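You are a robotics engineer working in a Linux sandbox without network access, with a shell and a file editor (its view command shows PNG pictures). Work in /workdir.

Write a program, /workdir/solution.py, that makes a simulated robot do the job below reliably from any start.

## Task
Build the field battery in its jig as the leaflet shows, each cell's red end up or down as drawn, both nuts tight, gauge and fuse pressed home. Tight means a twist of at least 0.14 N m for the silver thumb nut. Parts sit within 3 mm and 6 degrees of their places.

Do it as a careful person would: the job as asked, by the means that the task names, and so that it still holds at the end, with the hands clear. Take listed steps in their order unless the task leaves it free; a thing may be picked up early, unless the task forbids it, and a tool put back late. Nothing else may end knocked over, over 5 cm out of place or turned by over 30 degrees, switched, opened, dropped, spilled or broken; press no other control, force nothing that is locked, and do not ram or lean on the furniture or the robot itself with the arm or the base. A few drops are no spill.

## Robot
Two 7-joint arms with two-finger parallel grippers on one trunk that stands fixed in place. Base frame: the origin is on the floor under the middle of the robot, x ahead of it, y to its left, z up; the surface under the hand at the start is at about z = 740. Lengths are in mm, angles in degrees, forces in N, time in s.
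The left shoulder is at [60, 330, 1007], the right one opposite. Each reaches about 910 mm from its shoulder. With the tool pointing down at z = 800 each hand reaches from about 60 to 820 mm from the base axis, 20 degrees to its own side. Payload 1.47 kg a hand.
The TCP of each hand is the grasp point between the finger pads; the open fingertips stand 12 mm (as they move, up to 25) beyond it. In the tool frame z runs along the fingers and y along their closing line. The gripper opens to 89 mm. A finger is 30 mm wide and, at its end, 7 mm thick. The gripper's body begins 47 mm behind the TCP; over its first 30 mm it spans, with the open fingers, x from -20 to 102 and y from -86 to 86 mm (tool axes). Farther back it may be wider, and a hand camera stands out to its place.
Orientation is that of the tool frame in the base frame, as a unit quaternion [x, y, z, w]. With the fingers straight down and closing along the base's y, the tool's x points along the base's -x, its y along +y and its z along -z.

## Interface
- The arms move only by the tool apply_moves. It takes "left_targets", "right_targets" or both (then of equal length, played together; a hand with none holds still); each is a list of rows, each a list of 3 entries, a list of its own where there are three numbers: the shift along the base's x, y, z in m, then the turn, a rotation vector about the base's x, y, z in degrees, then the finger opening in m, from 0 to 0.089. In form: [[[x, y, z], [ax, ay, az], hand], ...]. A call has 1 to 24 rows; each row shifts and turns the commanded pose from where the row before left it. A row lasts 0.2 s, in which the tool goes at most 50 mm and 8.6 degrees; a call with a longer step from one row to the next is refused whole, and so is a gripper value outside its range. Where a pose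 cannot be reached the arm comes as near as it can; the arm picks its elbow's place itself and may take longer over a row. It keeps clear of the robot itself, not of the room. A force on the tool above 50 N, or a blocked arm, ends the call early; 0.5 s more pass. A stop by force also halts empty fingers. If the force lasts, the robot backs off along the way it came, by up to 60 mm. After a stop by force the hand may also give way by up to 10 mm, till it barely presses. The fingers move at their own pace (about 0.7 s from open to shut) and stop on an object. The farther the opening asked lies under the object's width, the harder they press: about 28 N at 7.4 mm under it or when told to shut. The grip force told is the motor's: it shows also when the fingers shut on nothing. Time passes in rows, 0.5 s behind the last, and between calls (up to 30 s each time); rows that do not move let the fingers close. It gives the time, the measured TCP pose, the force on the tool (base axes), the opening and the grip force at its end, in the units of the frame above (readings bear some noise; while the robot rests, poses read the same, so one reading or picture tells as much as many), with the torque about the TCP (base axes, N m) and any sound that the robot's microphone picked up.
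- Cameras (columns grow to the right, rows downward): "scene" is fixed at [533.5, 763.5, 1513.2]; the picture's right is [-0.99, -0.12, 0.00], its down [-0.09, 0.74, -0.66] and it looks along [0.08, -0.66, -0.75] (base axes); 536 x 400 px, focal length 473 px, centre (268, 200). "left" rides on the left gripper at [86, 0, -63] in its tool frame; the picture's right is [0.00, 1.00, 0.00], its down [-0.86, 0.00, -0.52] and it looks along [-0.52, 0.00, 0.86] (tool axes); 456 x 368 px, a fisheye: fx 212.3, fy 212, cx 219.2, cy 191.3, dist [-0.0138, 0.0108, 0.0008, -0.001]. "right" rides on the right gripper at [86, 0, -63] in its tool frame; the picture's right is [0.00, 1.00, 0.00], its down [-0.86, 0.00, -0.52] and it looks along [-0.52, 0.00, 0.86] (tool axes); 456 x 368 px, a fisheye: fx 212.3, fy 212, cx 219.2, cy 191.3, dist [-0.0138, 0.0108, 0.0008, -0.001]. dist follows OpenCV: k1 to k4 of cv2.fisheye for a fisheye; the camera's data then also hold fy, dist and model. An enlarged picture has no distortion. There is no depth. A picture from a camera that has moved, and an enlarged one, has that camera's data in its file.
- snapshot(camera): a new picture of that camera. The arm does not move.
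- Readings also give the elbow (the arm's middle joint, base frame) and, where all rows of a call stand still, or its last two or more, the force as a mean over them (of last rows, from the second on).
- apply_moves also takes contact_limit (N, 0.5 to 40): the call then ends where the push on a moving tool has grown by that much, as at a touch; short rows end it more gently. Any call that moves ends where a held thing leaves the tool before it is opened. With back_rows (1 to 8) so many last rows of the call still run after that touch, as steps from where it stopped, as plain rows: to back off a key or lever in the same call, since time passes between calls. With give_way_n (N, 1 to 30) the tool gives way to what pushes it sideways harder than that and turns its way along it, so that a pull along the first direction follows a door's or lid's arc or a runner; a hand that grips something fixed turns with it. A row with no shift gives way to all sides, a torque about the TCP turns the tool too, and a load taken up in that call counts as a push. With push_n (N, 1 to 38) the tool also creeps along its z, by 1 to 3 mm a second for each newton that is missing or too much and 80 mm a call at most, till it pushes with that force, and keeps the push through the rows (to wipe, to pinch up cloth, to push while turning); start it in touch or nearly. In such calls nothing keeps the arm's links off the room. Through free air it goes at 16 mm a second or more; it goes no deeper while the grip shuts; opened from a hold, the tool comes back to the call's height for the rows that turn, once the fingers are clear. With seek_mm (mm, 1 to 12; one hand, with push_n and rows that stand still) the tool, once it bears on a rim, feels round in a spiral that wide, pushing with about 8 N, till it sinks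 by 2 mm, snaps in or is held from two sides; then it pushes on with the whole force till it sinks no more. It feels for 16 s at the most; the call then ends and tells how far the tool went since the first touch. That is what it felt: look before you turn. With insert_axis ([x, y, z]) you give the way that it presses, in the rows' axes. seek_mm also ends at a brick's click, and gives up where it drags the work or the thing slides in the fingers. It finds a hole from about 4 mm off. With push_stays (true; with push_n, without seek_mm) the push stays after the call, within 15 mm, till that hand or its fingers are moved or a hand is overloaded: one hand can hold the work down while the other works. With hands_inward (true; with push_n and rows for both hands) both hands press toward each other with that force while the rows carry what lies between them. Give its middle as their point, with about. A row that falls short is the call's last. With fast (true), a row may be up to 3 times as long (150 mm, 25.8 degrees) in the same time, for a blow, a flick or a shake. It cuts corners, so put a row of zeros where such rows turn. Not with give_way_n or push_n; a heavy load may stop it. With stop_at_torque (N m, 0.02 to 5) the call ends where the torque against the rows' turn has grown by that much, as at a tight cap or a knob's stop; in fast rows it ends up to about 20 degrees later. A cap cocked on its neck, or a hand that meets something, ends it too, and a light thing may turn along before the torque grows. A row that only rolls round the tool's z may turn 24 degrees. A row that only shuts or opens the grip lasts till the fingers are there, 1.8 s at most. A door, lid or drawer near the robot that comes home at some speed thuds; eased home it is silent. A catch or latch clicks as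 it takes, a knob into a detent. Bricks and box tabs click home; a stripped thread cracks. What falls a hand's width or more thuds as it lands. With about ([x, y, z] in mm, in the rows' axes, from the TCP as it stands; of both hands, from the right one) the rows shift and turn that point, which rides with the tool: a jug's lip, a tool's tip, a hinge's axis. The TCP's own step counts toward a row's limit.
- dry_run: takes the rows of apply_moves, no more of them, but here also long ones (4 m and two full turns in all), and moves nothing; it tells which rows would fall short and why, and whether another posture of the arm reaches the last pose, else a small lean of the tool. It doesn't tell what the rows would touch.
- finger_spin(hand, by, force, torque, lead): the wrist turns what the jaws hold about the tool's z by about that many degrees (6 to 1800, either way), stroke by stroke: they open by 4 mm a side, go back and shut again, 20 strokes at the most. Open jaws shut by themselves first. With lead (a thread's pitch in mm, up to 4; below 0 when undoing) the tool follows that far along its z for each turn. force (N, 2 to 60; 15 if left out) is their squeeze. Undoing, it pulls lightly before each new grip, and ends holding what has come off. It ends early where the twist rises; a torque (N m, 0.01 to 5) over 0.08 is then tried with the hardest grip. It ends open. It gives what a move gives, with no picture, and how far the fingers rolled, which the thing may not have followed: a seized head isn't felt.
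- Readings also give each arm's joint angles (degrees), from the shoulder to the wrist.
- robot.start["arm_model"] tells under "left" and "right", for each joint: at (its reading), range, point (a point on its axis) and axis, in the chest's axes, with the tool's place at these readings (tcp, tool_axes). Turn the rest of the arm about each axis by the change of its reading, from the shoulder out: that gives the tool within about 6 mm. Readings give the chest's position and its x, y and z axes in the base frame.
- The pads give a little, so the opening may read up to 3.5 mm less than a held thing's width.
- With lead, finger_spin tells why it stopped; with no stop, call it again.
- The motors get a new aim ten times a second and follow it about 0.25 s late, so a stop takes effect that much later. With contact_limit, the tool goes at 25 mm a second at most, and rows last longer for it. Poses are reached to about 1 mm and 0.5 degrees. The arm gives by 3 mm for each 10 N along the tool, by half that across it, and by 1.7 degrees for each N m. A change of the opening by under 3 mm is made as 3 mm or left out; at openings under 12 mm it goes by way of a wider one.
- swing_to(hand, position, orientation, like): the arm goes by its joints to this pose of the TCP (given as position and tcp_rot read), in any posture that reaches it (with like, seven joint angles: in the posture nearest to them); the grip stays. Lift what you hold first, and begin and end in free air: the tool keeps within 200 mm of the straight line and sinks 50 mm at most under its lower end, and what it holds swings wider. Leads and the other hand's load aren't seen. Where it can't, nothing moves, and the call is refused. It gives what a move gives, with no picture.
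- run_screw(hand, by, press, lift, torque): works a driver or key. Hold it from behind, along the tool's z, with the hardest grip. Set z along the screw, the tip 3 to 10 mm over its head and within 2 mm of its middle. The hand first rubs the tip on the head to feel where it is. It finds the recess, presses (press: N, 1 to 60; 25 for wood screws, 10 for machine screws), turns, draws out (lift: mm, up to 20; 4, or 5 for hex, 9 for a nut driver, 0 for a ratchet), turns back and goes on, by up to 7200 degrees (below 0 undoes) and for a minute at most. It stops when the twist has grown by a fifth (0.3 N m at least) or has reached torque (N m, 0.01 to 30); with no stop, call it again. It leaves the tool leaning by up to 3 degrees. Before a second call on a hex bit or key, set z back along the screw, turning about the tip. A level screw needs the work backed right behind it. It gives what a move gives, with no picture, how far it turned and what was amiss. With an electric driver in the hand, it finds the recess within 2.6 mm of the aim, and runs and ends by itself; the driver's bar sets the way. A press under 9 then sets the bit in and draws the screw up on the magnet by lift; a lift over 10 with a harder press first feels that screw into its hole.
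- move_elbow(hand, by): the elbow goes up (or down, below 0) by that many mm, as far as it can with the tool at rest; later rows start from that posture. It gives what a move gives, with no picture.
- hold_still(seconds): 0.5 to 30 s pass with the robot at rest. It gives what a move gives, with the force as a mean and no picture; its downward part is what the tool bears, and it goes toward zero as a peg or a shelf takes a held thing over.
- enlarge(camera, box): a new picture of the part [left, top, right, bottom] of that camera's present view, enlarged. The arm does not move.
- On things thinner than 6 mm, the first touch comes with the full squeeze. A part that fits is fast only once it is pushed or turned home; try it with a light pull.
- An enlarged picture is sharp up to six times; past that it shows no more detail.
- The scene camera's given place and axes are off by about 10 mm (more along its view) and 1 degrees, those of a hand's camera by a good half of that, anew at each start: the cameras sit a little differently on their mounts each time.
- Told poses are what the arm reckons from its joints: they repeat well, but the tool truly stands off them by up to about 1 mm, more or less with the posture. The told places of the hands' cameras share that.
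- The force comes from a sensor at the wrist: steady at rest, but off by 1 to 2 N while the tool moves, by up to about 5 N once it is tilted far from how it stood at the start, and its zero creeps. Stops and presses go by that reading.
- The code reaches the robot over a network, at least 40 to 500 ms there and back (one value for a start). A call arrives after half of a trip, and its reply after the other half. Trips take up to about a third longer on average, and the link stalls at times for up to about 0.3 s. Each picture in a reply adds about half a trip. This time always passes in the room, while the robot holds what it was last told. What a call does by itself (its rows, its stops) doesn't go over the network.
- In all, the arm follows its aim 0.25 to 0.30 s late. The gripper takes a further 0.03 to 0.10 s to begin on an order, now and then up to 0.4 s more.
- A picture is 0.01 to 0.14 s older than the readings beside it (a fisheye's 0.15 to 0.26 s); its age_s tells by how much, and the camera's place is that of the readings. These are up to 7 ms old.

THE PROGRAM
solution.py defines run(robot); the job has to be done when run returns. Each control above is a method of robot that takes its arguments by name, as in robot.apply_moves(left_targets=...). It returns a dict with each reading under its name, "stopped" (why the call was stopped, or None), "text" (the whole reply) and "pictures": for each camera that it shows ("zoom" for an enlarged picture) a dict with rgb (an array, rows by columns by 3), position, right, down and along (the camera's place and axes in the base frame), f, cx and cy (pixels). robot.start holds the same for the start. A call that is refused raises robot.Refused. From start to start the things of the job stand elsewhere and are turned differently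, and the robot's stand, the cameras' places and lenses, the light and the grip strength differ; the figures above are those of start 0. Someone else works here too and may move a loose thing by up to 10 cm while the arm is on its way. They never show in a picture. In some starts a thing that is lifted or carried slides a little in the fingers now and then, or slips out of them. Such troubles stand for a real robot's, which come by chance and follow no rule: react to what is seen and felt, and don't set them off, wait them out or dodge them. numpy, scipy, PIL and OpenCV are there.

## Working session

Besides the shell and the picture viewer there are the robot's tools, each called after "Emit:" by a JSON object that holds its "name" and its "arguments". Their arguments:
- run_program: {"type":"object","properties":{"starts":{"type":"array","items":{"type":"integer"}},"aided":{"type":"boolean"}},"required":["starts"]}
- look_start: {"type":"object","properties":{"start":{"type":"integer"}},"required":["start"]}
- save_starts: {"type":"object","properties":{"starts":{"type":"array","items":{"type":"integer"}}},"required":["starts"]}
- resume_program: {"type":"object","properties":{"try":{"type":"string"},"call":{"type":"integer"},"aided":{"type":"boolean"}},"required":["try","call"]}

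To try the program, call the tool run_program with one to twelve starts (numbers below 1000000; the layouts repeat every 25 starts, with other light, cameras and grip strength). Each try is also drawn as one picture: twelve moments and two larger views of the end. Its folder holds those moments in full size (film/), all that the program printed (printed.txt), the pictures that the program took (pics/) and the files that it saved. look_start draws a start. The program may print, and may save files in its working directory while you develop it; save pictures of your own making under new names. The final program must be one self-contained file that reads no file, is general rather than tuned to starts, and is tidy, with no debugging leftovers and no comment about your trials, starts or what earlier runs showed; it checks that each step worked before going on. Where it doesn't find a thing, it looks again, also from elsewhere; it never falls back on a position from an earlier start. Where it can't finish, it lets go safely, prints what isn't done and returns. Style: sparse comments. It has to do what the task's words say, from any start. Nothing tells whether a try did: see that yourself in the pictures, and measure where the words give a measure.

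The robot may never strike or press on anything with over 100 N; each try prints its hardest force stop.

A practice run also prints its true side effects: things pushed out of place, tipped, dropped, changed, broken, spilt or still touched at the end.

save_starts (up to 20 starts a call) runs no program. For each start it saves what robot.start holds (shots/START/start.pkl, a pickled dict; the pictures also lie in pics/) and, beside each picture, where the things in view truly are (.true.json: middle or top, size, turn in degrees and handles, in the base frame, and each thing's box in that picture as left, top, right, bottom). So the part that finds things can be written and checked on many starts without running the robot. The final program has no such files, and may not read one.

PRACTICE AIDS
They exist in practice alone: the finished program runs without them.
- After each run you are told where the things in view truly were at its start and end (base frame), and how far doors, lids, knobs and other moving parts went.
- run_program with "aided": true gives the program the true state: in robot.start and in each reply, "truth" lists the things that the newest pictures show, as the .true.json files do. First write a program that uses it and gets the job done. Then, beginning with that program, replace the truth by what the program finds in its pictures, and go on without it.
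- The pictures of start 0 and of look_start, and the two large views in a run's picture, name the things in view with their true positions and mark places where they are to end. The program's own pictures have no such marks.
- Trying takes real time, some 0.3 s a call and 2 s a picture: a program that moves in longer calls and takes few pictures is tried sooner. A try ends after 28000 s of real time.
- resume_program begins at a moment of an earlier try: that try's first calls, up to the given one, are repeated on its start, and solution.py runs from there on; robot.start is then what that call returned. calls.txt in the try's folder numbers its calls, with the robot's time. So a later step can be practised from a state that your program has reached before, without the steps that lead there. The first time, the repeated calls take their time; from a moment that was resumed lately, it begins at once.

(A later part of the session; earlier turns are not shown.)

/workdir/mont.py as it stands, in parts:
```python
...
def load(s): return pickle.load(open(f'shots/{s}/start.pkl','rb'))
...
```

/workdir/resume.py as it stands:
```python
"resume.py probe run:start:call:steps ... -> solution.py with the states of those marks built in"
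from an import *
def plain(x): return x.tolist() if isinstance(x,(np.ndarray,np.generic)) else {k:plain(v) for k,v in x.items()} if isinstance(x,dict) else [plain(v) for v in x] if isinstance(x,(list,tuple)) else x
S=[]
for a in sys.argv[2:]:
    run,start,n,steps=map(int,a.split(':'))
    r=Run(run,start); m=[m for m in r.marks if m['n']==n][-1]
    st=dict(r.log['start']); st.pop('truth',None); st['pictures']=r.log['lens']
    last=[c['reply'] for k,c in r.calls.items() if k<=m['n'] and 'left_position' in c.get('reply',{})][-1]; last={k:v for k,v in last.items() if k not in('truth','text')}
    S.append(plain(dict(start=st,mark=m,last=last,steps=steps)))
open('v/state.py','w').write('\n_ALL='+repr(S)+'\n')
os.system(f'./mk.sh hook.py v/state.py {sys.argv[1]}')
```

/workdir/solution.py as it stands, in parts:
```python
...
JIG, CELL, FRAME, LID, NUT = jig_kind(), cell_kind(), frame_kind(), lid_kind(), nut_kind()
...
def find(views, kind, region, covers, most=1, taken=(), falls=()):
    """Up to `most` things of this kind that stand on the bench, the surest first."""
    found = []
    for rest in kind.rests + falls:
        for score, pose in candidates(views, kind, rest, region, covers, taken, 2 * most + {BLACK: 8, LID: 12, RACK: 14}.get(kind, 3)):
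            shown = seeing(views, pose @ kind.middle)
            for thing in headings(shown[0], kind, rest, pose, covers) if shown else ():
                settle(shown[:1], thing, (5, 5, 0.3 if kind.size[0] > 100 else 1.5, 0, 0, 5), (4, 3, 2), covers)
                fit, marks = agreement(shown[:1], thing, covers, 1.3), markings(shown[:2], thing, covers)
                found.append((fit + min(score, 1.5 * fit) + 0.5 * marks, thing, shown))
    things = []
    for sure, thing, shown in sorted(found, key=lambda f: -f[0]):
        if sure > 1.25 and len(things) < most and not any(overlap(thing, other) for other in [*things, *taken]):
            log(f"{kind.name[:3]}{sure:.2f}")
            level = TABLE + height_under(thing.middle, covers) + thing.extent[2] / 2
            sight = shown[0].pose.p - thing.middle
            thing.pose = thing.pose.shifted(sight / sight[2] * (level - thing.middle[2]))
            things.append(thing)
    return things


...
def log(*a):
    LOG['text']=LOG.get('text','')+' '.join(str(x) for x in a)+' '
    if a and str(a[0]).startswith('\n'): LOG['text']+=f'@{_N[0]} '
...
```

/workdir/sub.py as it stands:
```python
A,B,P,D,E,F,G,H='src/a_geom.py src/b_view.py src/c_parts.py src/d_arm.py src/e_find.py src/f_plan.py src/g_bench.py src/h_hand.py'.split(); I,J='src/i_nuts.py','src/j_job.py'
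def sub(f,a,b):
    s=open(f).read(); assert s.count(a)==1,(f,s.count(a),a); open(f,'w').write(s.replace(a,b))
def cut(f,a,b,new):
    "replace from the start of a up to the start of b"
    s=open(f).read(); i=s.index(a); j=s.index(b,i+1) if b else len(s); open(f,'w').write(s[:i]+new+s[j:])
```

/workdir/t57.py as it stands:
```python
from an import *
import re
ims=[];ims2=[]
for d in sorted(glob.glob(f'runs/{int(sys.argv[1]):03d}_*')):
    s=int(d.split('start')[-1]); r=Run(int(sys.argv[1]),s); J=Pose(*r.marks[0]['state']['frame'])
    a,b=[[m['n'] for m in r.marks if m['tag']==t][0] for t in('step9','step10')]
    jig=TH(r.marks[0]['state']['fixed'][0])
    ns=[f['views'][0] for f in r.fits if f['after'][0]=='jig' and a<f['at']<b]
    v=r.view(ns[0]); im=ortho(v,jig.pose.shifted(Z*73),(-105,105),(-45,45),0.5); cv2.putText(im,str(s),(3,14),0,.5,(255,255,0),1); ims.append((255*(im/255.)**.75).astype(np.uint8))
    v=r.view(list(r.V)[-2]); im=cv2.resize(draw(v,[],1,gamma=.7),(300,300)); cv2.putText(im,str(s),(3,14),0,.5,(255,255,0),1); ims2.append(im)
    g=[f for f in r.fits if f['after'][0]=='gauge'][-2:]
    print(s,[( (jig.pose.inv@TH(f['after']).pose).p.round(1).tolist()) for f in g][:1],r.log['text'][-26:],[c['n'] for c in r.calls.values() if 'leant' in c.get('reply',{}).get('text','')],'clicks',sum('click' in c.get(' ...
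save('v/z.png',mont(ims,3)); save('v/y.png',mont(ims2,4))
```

```bash
cd /workdir; grep -ho "nut[12]\.[0-9]*" runs/0[23]*/printed.txt | sort | uniq -c | head -30 | tr '\n' ' '; python - <<'E'
from an import *
import re,collections
c=collections.Counter()
for f in glob.glob('runs/03[0-6]*/log.pkl')+glob.glob('runs/02[4-9]*/log.pkl'):
    t=pickle.load(open(f,'rb')).get('text','')
    for x in re.findall(r'nut(\d\.\d\d)',t):
        c[round(float(x),1)]+=1
        if float(x)<1.9: print(f.split('/')[1],x,end='; ')
print(sorted(c.items()))
E
python - <<'E'
from sub import *
sub(E,'''        if sure > 1.25 and len(things) < most''','''        if sure > (1.45 if kind is NUT else 1.25) and len(things) < most''')
E
python resume.py probe2.py 37:106:475:1; python -c "import ast;ast.parse(open('solution.py').read())"; sed -n 463,476p runs/037_start106/calls.txt
```

```text
      1 nut1.30       1 nut1.31       1 nut1.33       1 nut1.34       2 nut1.36       1 nut1.41       1 nut1.42       2 nut1.48       1 nut1.49       2 nut1.51       1 nut1.58       2 nut1.59       1 nut1.65       1 nut1.66       1 nut1.67       1 nut1.68       1 nut1.89       1 nut2.02       1 nut2.19       2 nut2.25       1 nut2.31       1 nut2.32       1 nut2.34 031_start76 1.67; 031_start76 1.64; 031_start76 1.33; 031_start77 1.85; 033_start76 1.64; 033_start76 1.69; 033_start76 1.52; 033_start76 1.59; 033_start76 1.66; 033_start76 1.51; 033_start76 1.68; 033_start76 1.65; 033_start76 1.51; 031_start85 1.54; 036_start106 1.29; 036_start106 1.28; 036_start106 1.43; 036_start106 1.41; 036_start106 1.39; 036_start106 1.37; 036_start106 1.39; 030_start49 1.79; 030_start37 1.26; 034_start76 1.67; 034_start76 1.58; 034_start76 1.31; 034_start76 1.36; 034_start76 1.30; 034_start76 1.49; 034_start76 1.48; 034_start76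 1.41; 034_start76 1.59; 034_start76 1.48; 034_start76 1.33; 028_start60 1.86; 028_start60 1.86; 025_start6 1.84; [(1.3, 7), (1.4, 7), (1.5, 7), (1.6, 6), (1.7, 5), (1.8, 2), (1.9, 10), (2.0, 21), (2.1, 38), (2.2, 55), (2.3, 30), (2.4, 2)]
463 833.9 s apply_moves
464 835.9 s apply_moves
465 837.6 s apply_moves
466 838.8 s apply_moves
467 842.3 s swing_to
468 844.4 s apply_moves
469 847.1 s swing_to
470 848.5 s apply_moves
471 848.7 s enlarge
472 852.8 s apply_moves
473 853.0 s enlarge
474 865.4 s apply_moves
475 865.6 s enlarge
476 869.3 s apply_moves
```

Emit:
{"name": "resume_program", "arguments": {"try": "037_start106", "call": 475}}

```text
start 106: the program ran to its end; ended at 1187 s after 140 calls; force stops 0; side effects: none; picture: runs/040_start106/film.png
truly, at the start (base frame, mm): lithium cell middle [460.0, 159.0, 772.0], turned -73.0 degrees; lithium cell middle [732.0, 152.0, 772.0], turned -79.0 degrees; lithium cell middle [613.0, 146.0, 778.0], turned -96.0 degrees; lithium cell middle [781.0, 92.0, 772.0], turned 46.0 degrees; lithium cell middle [562.0, 168.0, 778.0], turned 14.0 degrees; lithium cell middle [599.0, 250.0, 772.0], turned -145.0 degrees; lithium cell middle [780.0, 136.0, 772.0], turned 14.0 degrees; lithium cell middle [648.0, 94.0, 778.0], turned -96.0 degrees; orange frame middle [531.0, -89.0, 749.0], turned -100.0 degrees; red contact block middle [409.0, -269.0, 747.0], turned 106.0 degrees; blue contact block middle [494.0, -288.0, 747.0], turned -79.0 degrees; black contact block middle [489.0, -375.0, 747.0], turned 171.0 degrees; pack lid middle [447.0, -74.0, 749.0], turned -103.0 degrees; silver thumb nut middle [516.0, 202.0, 746.0], turned 64.0 degrees; silver thumb nut middle [646.0, 28.0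, 746.0], turned -50.0 degrees; pack fuse middle [376.0, -117.0, 743.0], turned 178.0 degrees
truly, at the end (base frame, mm): lithium cell middle [684.0, -72.0, 780.0], turned -43.0 degrees; lithium cell middle [653.0, -65.0, 780.0], turned -79.0 degrees; lithium cell middle [645.0, -100.0, 780.0], turned -95.0 degrees; lithium cell middle [629.0, -170.0, 780.0], turned 171.0 degrees; lithium cell middle [637.0, -136.0, 780.0], turned -145.0 degrees; orange frame middle [657.0, -121.0, 809.0], turned -103.0 degrees; red contact block middle [668.0, -69.0, 820.0], turned 77.0 degrees; blue contact block middle [657.0, -121.0, 820.0], turned 77.0 degrees; black contact block middle [645.0, -173.0, 820.0], turned -103.0 degrees; pack lid middle [656.0, -122.0, 836.0], turned -102.0 degrees; silver thumb nut middle [675.0, -37.0, 848.0], turned 176.0 degrees; silver thumb nut middle [646.0, 28.0, 746.0], turned -50.0 degrees; pack fuse middle [376.0, -117.0, 743.0], turned 178.0 degrees; charge gauge module middle [703.0, -351.0, 749.0], turned 100.0 degrees; pack base middle [656.0, -121.0, 794.0], turned -103.0 degrees; cell holder middle [590.0, 124.0, 751.0], turned -96.0 degrees
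resumed 475 15
DONE
astray [0.64 0.51 0.48] (True, [-245.0, -139.0, 22.0]) 
search @479 nut2.25 astray [0.93 0.9  0.88] (False, [114.0, 93.0, 6.0]) astray [-0.08 -0.08 -0.08] (True, [-100.0, -250.0, 35.0]) nut2.13 astray [1.44] (False, [115.0, 95.0, 6.0]) 
pick nut right 2.5 tilt 5 @526 s0.87 r-0.21 
TROUBLE the nut lies the other way round @528 
pick nut right 12.3 tilt 60 @528 s0.93 r0.30 s0.69 s0.71 s0.70 put down m0.91 end -1.6 
pick nut right 12.3 tilt 60 @548 s0.90 r0.38 s0.81 s0.80 s0.84 put down m0.88 end -1.0 
pick nut right 2.2 tilt 5 @568 s0.95 r0.27 s0.72 s0.66 s0.70 
TROUBLE the nut slipped out of the fingers @580 nut2.25 astray [1.41] (False, [-101.0, -141.0, 6.0]) 
pick nut right 2.2 tilt 5 @589 s0.92 r0.22 s0.75 s0.70 s0.73 m0.93 a0.88 m0.94 a0.91 in -4.0 end 0.2 s0.75
```

```bash
cd /workdir; cp -r src v/src_041; cat fin.py; python fin.py; python -c "import solution"; wc -l solution.py; grep -n "log(\|note(\|print(\|open(\|pickle\|truth" solution.py; head -30 solution.py; awk 'length>135' solution.py | wc -l; grep -n "#" solution.py
```

```text
"build the clean solution.py and list unused names"
import glob,re,ast,collections
s=''.join(open(f).read() for f in sorted(glob.glob('/workdir/src/*.py')))
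s=''.join(l for l in s.splitlines(True) if not re.match(r'\s*(log|note)\(',l))
s=re.sub(r'\n+# -{20}',lambda m:'\n\n\n# '+'-'*20,s)
t=ast.parse(s); open('/workdir/solution.py','w').write(s)
use=collections.Counter([n.id for n in ast.walk(t) if isinstance(n,ast.Name) and isinstance(n.ctx,ast.Load)]+[n.attr for n in ast.walk(t) if isinstance(n,ast.Attribute) and isinstance(n.ctx,ast.Load)])
defs=[n.name for n in ast.walk(t) if isinstance(n,(ast.FunctionDef,ast.ClassDef))]+[n.id for n in ast.walk(t) if isinstance(n,ast.Name) and isinstance(n.ctx,ast.Store)]+[n.attr for n in ast.walk(t) if isinstance(n,ast.Attribute) and isinstance(n.ctx,ast.Store)]+[a.asname or a.name for n in ast.walk(t) if isinstance(n,(ast.Import,ast.ImportFrom)) for a in n.names]
print('unused',{d for d in defs if not use[d] and not d.startswith('_')})
for f in ast.walk(t):
    if isinstance(f,ast.FunctionDef):
        ld={n.id for n in ast.walk(f) if isinstance(n,ast.Name) and isinstance(n.ctx,ast.Load)}
        u=({n.id for n in ast.walk(f) if isinstance(n,ast.Name) and isinstance(n.ctx,ast.Store)}|{a.arg for a in f.args.args})-ld-{'_','self'}
        if u: print(f.name,u)
print(len(s.splitlines()),'lines; longest',max(map(len,s.splitlines())),'; log' ,len(re.findall(r'\b(log|note)\(',s.replace('np.log(',''))))
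unused set()
2236 lines; longest 139 ; log 0
2236 solution.py
100:        return cv2.GaussianBlur(np.log(self.rgb.astype(np.float32) + 25), (0, 0), 0.7)
843:    warm = np.log((rgb[..., 0] + 15) / (rgb[..., 2] + 15)).clip(-0.3, 0.8)
872:        white = np.clip(25 * np.log(rgb[..., 2] / rgb[..., 1]), 0, 1) * np.clip(5 * rgb.mean(-1) - 4, 0, 1)
2232:            print(f"Stopped: {trouble}. Not done: {', '.join(name for name, _ in tasks[done:])}.")
2235:        print("The battery is built.")
from contextlib import suppress
from copy import copy
from functools import cache, cached_property, partial
from itertools import cycle

import cv2
import numpy as np
from scipy.spatial.transform import Rotation

X, Y, Z = np.eye(3)


# ---------------------------------------------------------------- geometry

def rot(v):
    return Rotation.from_rotvec(np.radians(v)).as_matrix()


def rotvec(R):
    return np.degrees(Rotation.from_matrix(R).as_rotvec())


def unit(v):
    v = np.asarray(v, float)
    return v / np.maximum(np.linalg.norm(v, axis=-1, keepdims=True), 1e-9)


def norm(v):
    return float(np.linalg.norm(v))

1
13:# ---------------------------------------------------------------- geometry
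82:# ---------------------------------------------------------------- pictures
290:# ---------------------------------------------------------------- the parts
513:# ---------------------------------------------------------------- the arms
761:# ---------------------------------------------------------------- finding things
1159:# ---------------------------------------------------------------- planning grasps
1388:# ---------------------------------------------------------------- knowing the bench
1619:# ---------------------------------------------------------------- handling parts
1827:# ---------------------------------------------------------------- turning nuts
1938:# ---------------------------------------------------------------- the job
```

```bash
cd /workdir; cat src/d_arm.py | grep -v "log("; python t57.py 36
```

```text
# ---------------------------------------------------------------- the arms

OPEN = 89.0
REACH = 642.0
CAMERA = Pose([86.2, 0, -63.1], rot([0, -31.1, 0]) @ rot([0, 0, 90]))


class Trouble(Exception):
    pass


class Refusal(Trouble):
    pass


class Impasse(Trouble):
    pass


class Astray(Trouble):
    """A part is not where it should be; `places` are where to look for it."""

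    def __init__(self, part, how, *places):
        super().__init__(f"the {part.kind.name} {how}")
        self.kind, self.places = part.kind, [part.middle, *places]


def is_level(pose):
    """Whether the tool points nearly sideways."""
    return between(pose.R[:, 2], -Z) > 75


class Link:
    """Passes calls to the robot and keeps the newest readings."""

    def __init__(self, robot):
        self.robot, self.state = robot, dict(robot.start)

    def call(self, name, **arguments):
        try:
            reply = getattr(self.robot, name)(**arguments)
        except self.robot.Refused as refusal:
            raise Refusal(f"{name} was refused: {refusal}")
        if "left_position" in reply:
            self.state = reply
        return reply


class Arm:
    def __init__(self, link, side):
        self.link, self.side = link, side
        self.sign = 1 if side == "left" else -1
        start = link.robot.start
        model = start["arm_model"][side]
        chest = Pose(start["chest position"], Rotation.from_matrix(np.array(start["chest axes"]).T).as_matrix())
        self.q_ref = np.array(model["at"])
        self.low, self.high = np.array(model["range"]).T
        self.points, self.axes = chest @ model["point"], unit(np.array(model["axis"]) @ chest.R.T)
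        self.tcp_ref = chest @ Pose(model["tcp"], Rotation.from_matrix(np.array(model["tool_axes"]).T).as_matrix())
        self.shoulder = self.points[0]
        self.camera, self.lens = CAMERA, start["pictures"][side]
        self.opening = OPEN
        self.load = None
        self.aim = self.pose

    def reading(self, name):
        return np.array(self.link.state[f"{self.side}_{name}"], float)

    @property
    def pose(self):
        return Pose(self.reading("position"), Rotation.from_quat(self.reading("tcp_rot")).as_matrix())

    @property
    def joints(self):
        return self.reading("joint angles")

    @property
    def width(self):
        return float(self.reading("gripper_width"))

    @property
    def force(self):
        return self.reading("mean force" if self.side + "_mean force" in self.link.state else "wrist_force")

    def carried(self, pose=None):
        return Thing(self.load.kind, (pose or self.pose) @ self.load.hold.inv)

    def forward(self, q):
        turns = Rotation.from_rotvec(self.axes * np.radians(q - self.q_ref)[:, None]).as_matrix()
        R, t, points, axes = np.eye(3), np.zeros(3), np.empty((7, 3)), np.empty((7, 3))
        for i in range(7):
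            points[i], axes[i] = R @ self.points[i] + t, R @ self.axes[i]
            t = t + R @ (self.points[i] - turns[i] @ self.points[i])
            R = R @ turns[i]
        return Pose(t, R) @ self.tcp_ref, points, axes

    def stretch(self, pose):
        """Least distance from the shoulder to the wrist's centre; the arm is straight at 649."""
        s = pose.inv @ self.shoulder + [0, 0, 247]
        return float(np.hypot(np.hypot(s[0], s[1]) - 76, s[2]))

    def attitude(self, pose):
        """The tool's lean from the vertical (a rotation vector), and its twist from camera-outward."""
        lean = unit(np.cross(-Z, pose.R[:, 2])) * between(-Z, pose.R[:, 2])
        return lean, wrap(azimuth(rot(-lean) @ pose.R[:, 0]) - azimuth(pose.p - self.shoulder))

    def within_reach(self, pose):
        return 200 < self.stretch(pose) < REACH and abs(self.attitude(pose)[1]) < 160

    def wrist(self, q):
        return self.forward(q)[1][5]

    def solve(self, pose, liked):
        q, low, high = liked.copy(), self.low + 10, self.high - 10
        for i in range(40):
            now, points, axes = self.forward(q)
            error = np.r_[(pose.p - now.p) / 300, np.radians(rotvec(pose.R @ now.R.T))]
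            if i > 8 and norm(error) < 1e-3:
                return q
            J = np.r_[np.cross(axes, now.p - points).T / 300, axes.T] * (i < 12 or (low < q) & (q < high))
            Ji = J.T @ np.linalg.inv(J @ J.T + 1e-4 * np.eye(6))
            step = np.degrees(Ji @ error) + (i < 8) * 0.4 * (np.eye(7) - Ji @ J) @ (liked - q)
            q = np.clip(q + step * min(1, 25 / max(abs(step).max(), 1e-9)), low, high)
        return None

    def posture(self, pose):
        """Joint angles that reach the pose with the elbow up and the wrist above the fingers, or None."""
        heading = azimuth(pose.p - 247 * pose.R[:, 2] - self.shoulder)
        lean = np.degrees(np.arcsin(np.clip(pose.R[:, 2] @ rot([0, 0, heading]) @ X, -1, 1)))
        twist = self.sign * self.attitude(pose)[1]
        for roll, bend in ((0, 65 - lean), (-120, 70), (120, 70))[:3 if is_level(pose) else 1]:
            q = self.solve(pose, np.array([-self.sign * heading, 20, 0, 95, roll, bend, twist - roll]))
            if q is not None and self.wrist(q)[2] > pose.p[2]:
                return q
        return None

    def glide(self, a, b):
        """Poses on the way from a to b that never wind the wrist past its end."""
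        (lean_a, twist_a), (lean_b, twist_b) = self.attitude(a), self.attitude(b)
        head_a, head_b = azimuth(a.p - self.shoulder), azimuth(b.p - self.shoulder)
        turn = twist_b - twist_a + wrap(head_b - head_a)
        n = int(max(norm(b.p - a.p) / 40, np.hypot(norm(lean_b - lean_a), turn) / 7.5)) + 1
        return [Pose(a.p + s * (b.p - a.p), rot(lean_a + s * (lean_b - lean_a)) @ tool(a.p, head_a + twist_a + s * turn).R)
                for s in np.arange(1, n + 1) / n]

    def rows(self, path, step=45.0, turn=8.4):
        rows, at = [], self.aim
        for goal in path:
            d, w = goal.p - at.p, rotvec(goal.R @ at.R.T)
            n = int(max(norm(d) / step, norm(w) / turn)) + 1
            rows += [[(d / n / 1000).tolist(), (w / n).tolist(), self.opening / 1000]] * n
            at = goal
        return rows

    def still(self, n):
        return [[[0, 0, 0], [0, 0, 0], self.opening / 1000]] * n

    def play(self, rows, loaded=False, **options):
        """Run the rows and keep track of the commanded pose; a loaded arm does not stand at it."""
        for i in range(0, len(rows), 24):
            reply = self.link.call("apply_moves", **{self.side + "_targets": rows[i:i + 24]}, **options)
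            for shift, turn, _ in rows[i:i + 24]:
                self.aim = Pose(self.aim.p + 1000 * np.array(shift), rot(turn) @ self.aim.R)
            if reply["stopped"] or "push_n" in options:
                self.aim = self.pose
                break
            if not loaded:
                off = self.aim.inv @ self.pose
                self.aim = self.aim.nudged(np.r_[off.p, rotvec(off.R)] * (0.25 if self.at(self.aim, 1.5) else 1))
        self.check_grip()
        return reply

    def check_grip(self):
        if self.load:
            part, before = self.carried(), self.load.last_held
            self.load.last_held = part.middle
            if self.width < self.load.width - 3:
                self.load = None
                raise Astray(part, "slipped out of the fingers", before)

    def move(self, *path, step=45.0, rest=0, **options):
        return self.play(self.rows(path, step) + self.still(rest), **options)

    def at(self, pose, within=3.0):
        return norm(self.pose.p - pose.p) < within and norm(rotvec(self.pose.R @ pose.R.T)) < within

    def grip(self, opening):
        self.opening = float(np.clip(opening, 0, OPEN))
        self.play(self.still(1), loaded=True)

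    def close_on(self, width):
        """Grip hard; true if the fingers meet something of that width."""
        self.grip(width - 12)
        self.play(self.still(2), loaded=True)
        return abs(self.width - width + 1) < 3

    def bear_down(self, force, deepest, steady=False):
        """Push straight down with this force, yielding sideways, then ease off; returns the force that came."""
        self.play(self.still(3), loaded=True)
        start, free, push = self.pose.p, self.force, np.zeros(3)
        for _ in range(20):
            if push[2] < force and self.pose.p[2] > deepest:
                aside = 0.25 * push + steady * (start - self.pose.p)
                down = np.clip(0.3 * (force - push[2]), 1, 1.5 if steady else 3)
                self.move(self.aim.shifted([*aside[:2], -down]), rest=3, loaded=True)
                push = self.force - free
        self.move(self.pose, step=4, rest=2, loaded=True)
        return push[2]

    def is_anchored(self, force):
        """Try what the fingers hold with a light pull."""
        start = self.pose
        self.move(start, rest=2, loaded=True)
        held = self.move(start.shifted(Z * 2.5 * force), step=0.5, loaded=True, contact_limit=force)["stopped"]
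        self.move(start, loaded=True)
        return bool(held)

    def let_go(self, opening):
        self.load = None
        self.grip(opening)

    def swing_way(self, posture):
        """The tool's poses as the joints go straight to this posture."""
        return [self.forward(q)[0] for q in np.linspace(self.joints, posture, 25)]

    def swing(self, pose, posture, stride=150):
        stages = np.linspace(self.joints, posture, int(abs(posture - self.joints).max() / stride) + 2)[1:-1]
        for goal, q in [(self.forward(q)[0], q) for q in stages] + [(pose, posture)]:
            self.link.call("swing_to", hand=self.side, position=goal.p.tolist(),
                           orientation=Rotation.from_matrix(goal.R).as_quat().tolist(), like=q.tolist())
            self.aim = self.pose
            self.check_grip()

    def view(self, picture):
        return View(picture, self.pose @ self.camera, [Thing(hand_kind(round(self.width + 1), False), self.pose)])

    def snapshot(self):
        return self.view(self.link.call("snapshot", camera=self.side)["pictures"][self.side])

    def zoom(self, points, margin=6):
        """An enlarged picture that holds these points as far as the camera sees them."""
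        h, w = self.lens["rgb"].shape[:2]
        uv = np.clip(self.view(self.lens).project(np.atleast_2d(points)), 20, [w - 20, h - 20])
        middle, half = (uv.min(0) + uv.max(0)) / 2, np.maximum((uv.max(0) - uv.min(0)) / 2 + margin, 35)
        box = np.clip(np.r_[middle - half, middle + half], 0, [w, h, w, h])
        return self.view(self.link.call("enlarge", camera=self.side, box=[int(round(b)) for b in box])["pictures"]["zoom"])
101 [[23.1, -3.2, 116.7]] G s0.95 s0.96 s0.98 s0.86  [] clicks 0
102 [[23.5, 0.1, 116.7]] 5 s0.96 s0.93 s0.98 s0.92  [] clicks 0
106 [] g a nut to its place @600  [] clicks 0
109 [[22.2, -0.5, 116.7]] 2 s0.96 s0.97 s0.94 s0.92  [] clicks 0
110 [[20.5, -2.8, 116.7]] 1 s0.94 s0.94 s0.98 s0.93  [] clicks 0
112 [[24.6, 0.5, 116.7]] 7 s0.96 s0.93 s0.98 s0.94  [] clicks 0
115 [[20.8, -2.9, 116.7]] 5 s0.95 s0.96 s0.88 s0.93  [] clicks 0
116 [[22.0, -1.6, 116.7]] 4 s0.97 s0.95 s0.97 s0.94  [] clicks 0
121 [[21.9, -0.3, 116.7]] 8 s0.97 s0.95 s0.98 s0.93  [] clicks 0
122 [[22.7, -3.9, 116.7]] 9 s0.97 s0.93 s0.98 s0.93  [] clicks 0
123 [[24.3, 0.2, 116.7]] 7 s0.95 s0.93 s0.98 s0.93  [] clicks 0
124 [[21.7, -3.3, 116.7]] 7 s0.86 s0.92 s0.97 s0.90  [] clicks 0
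```

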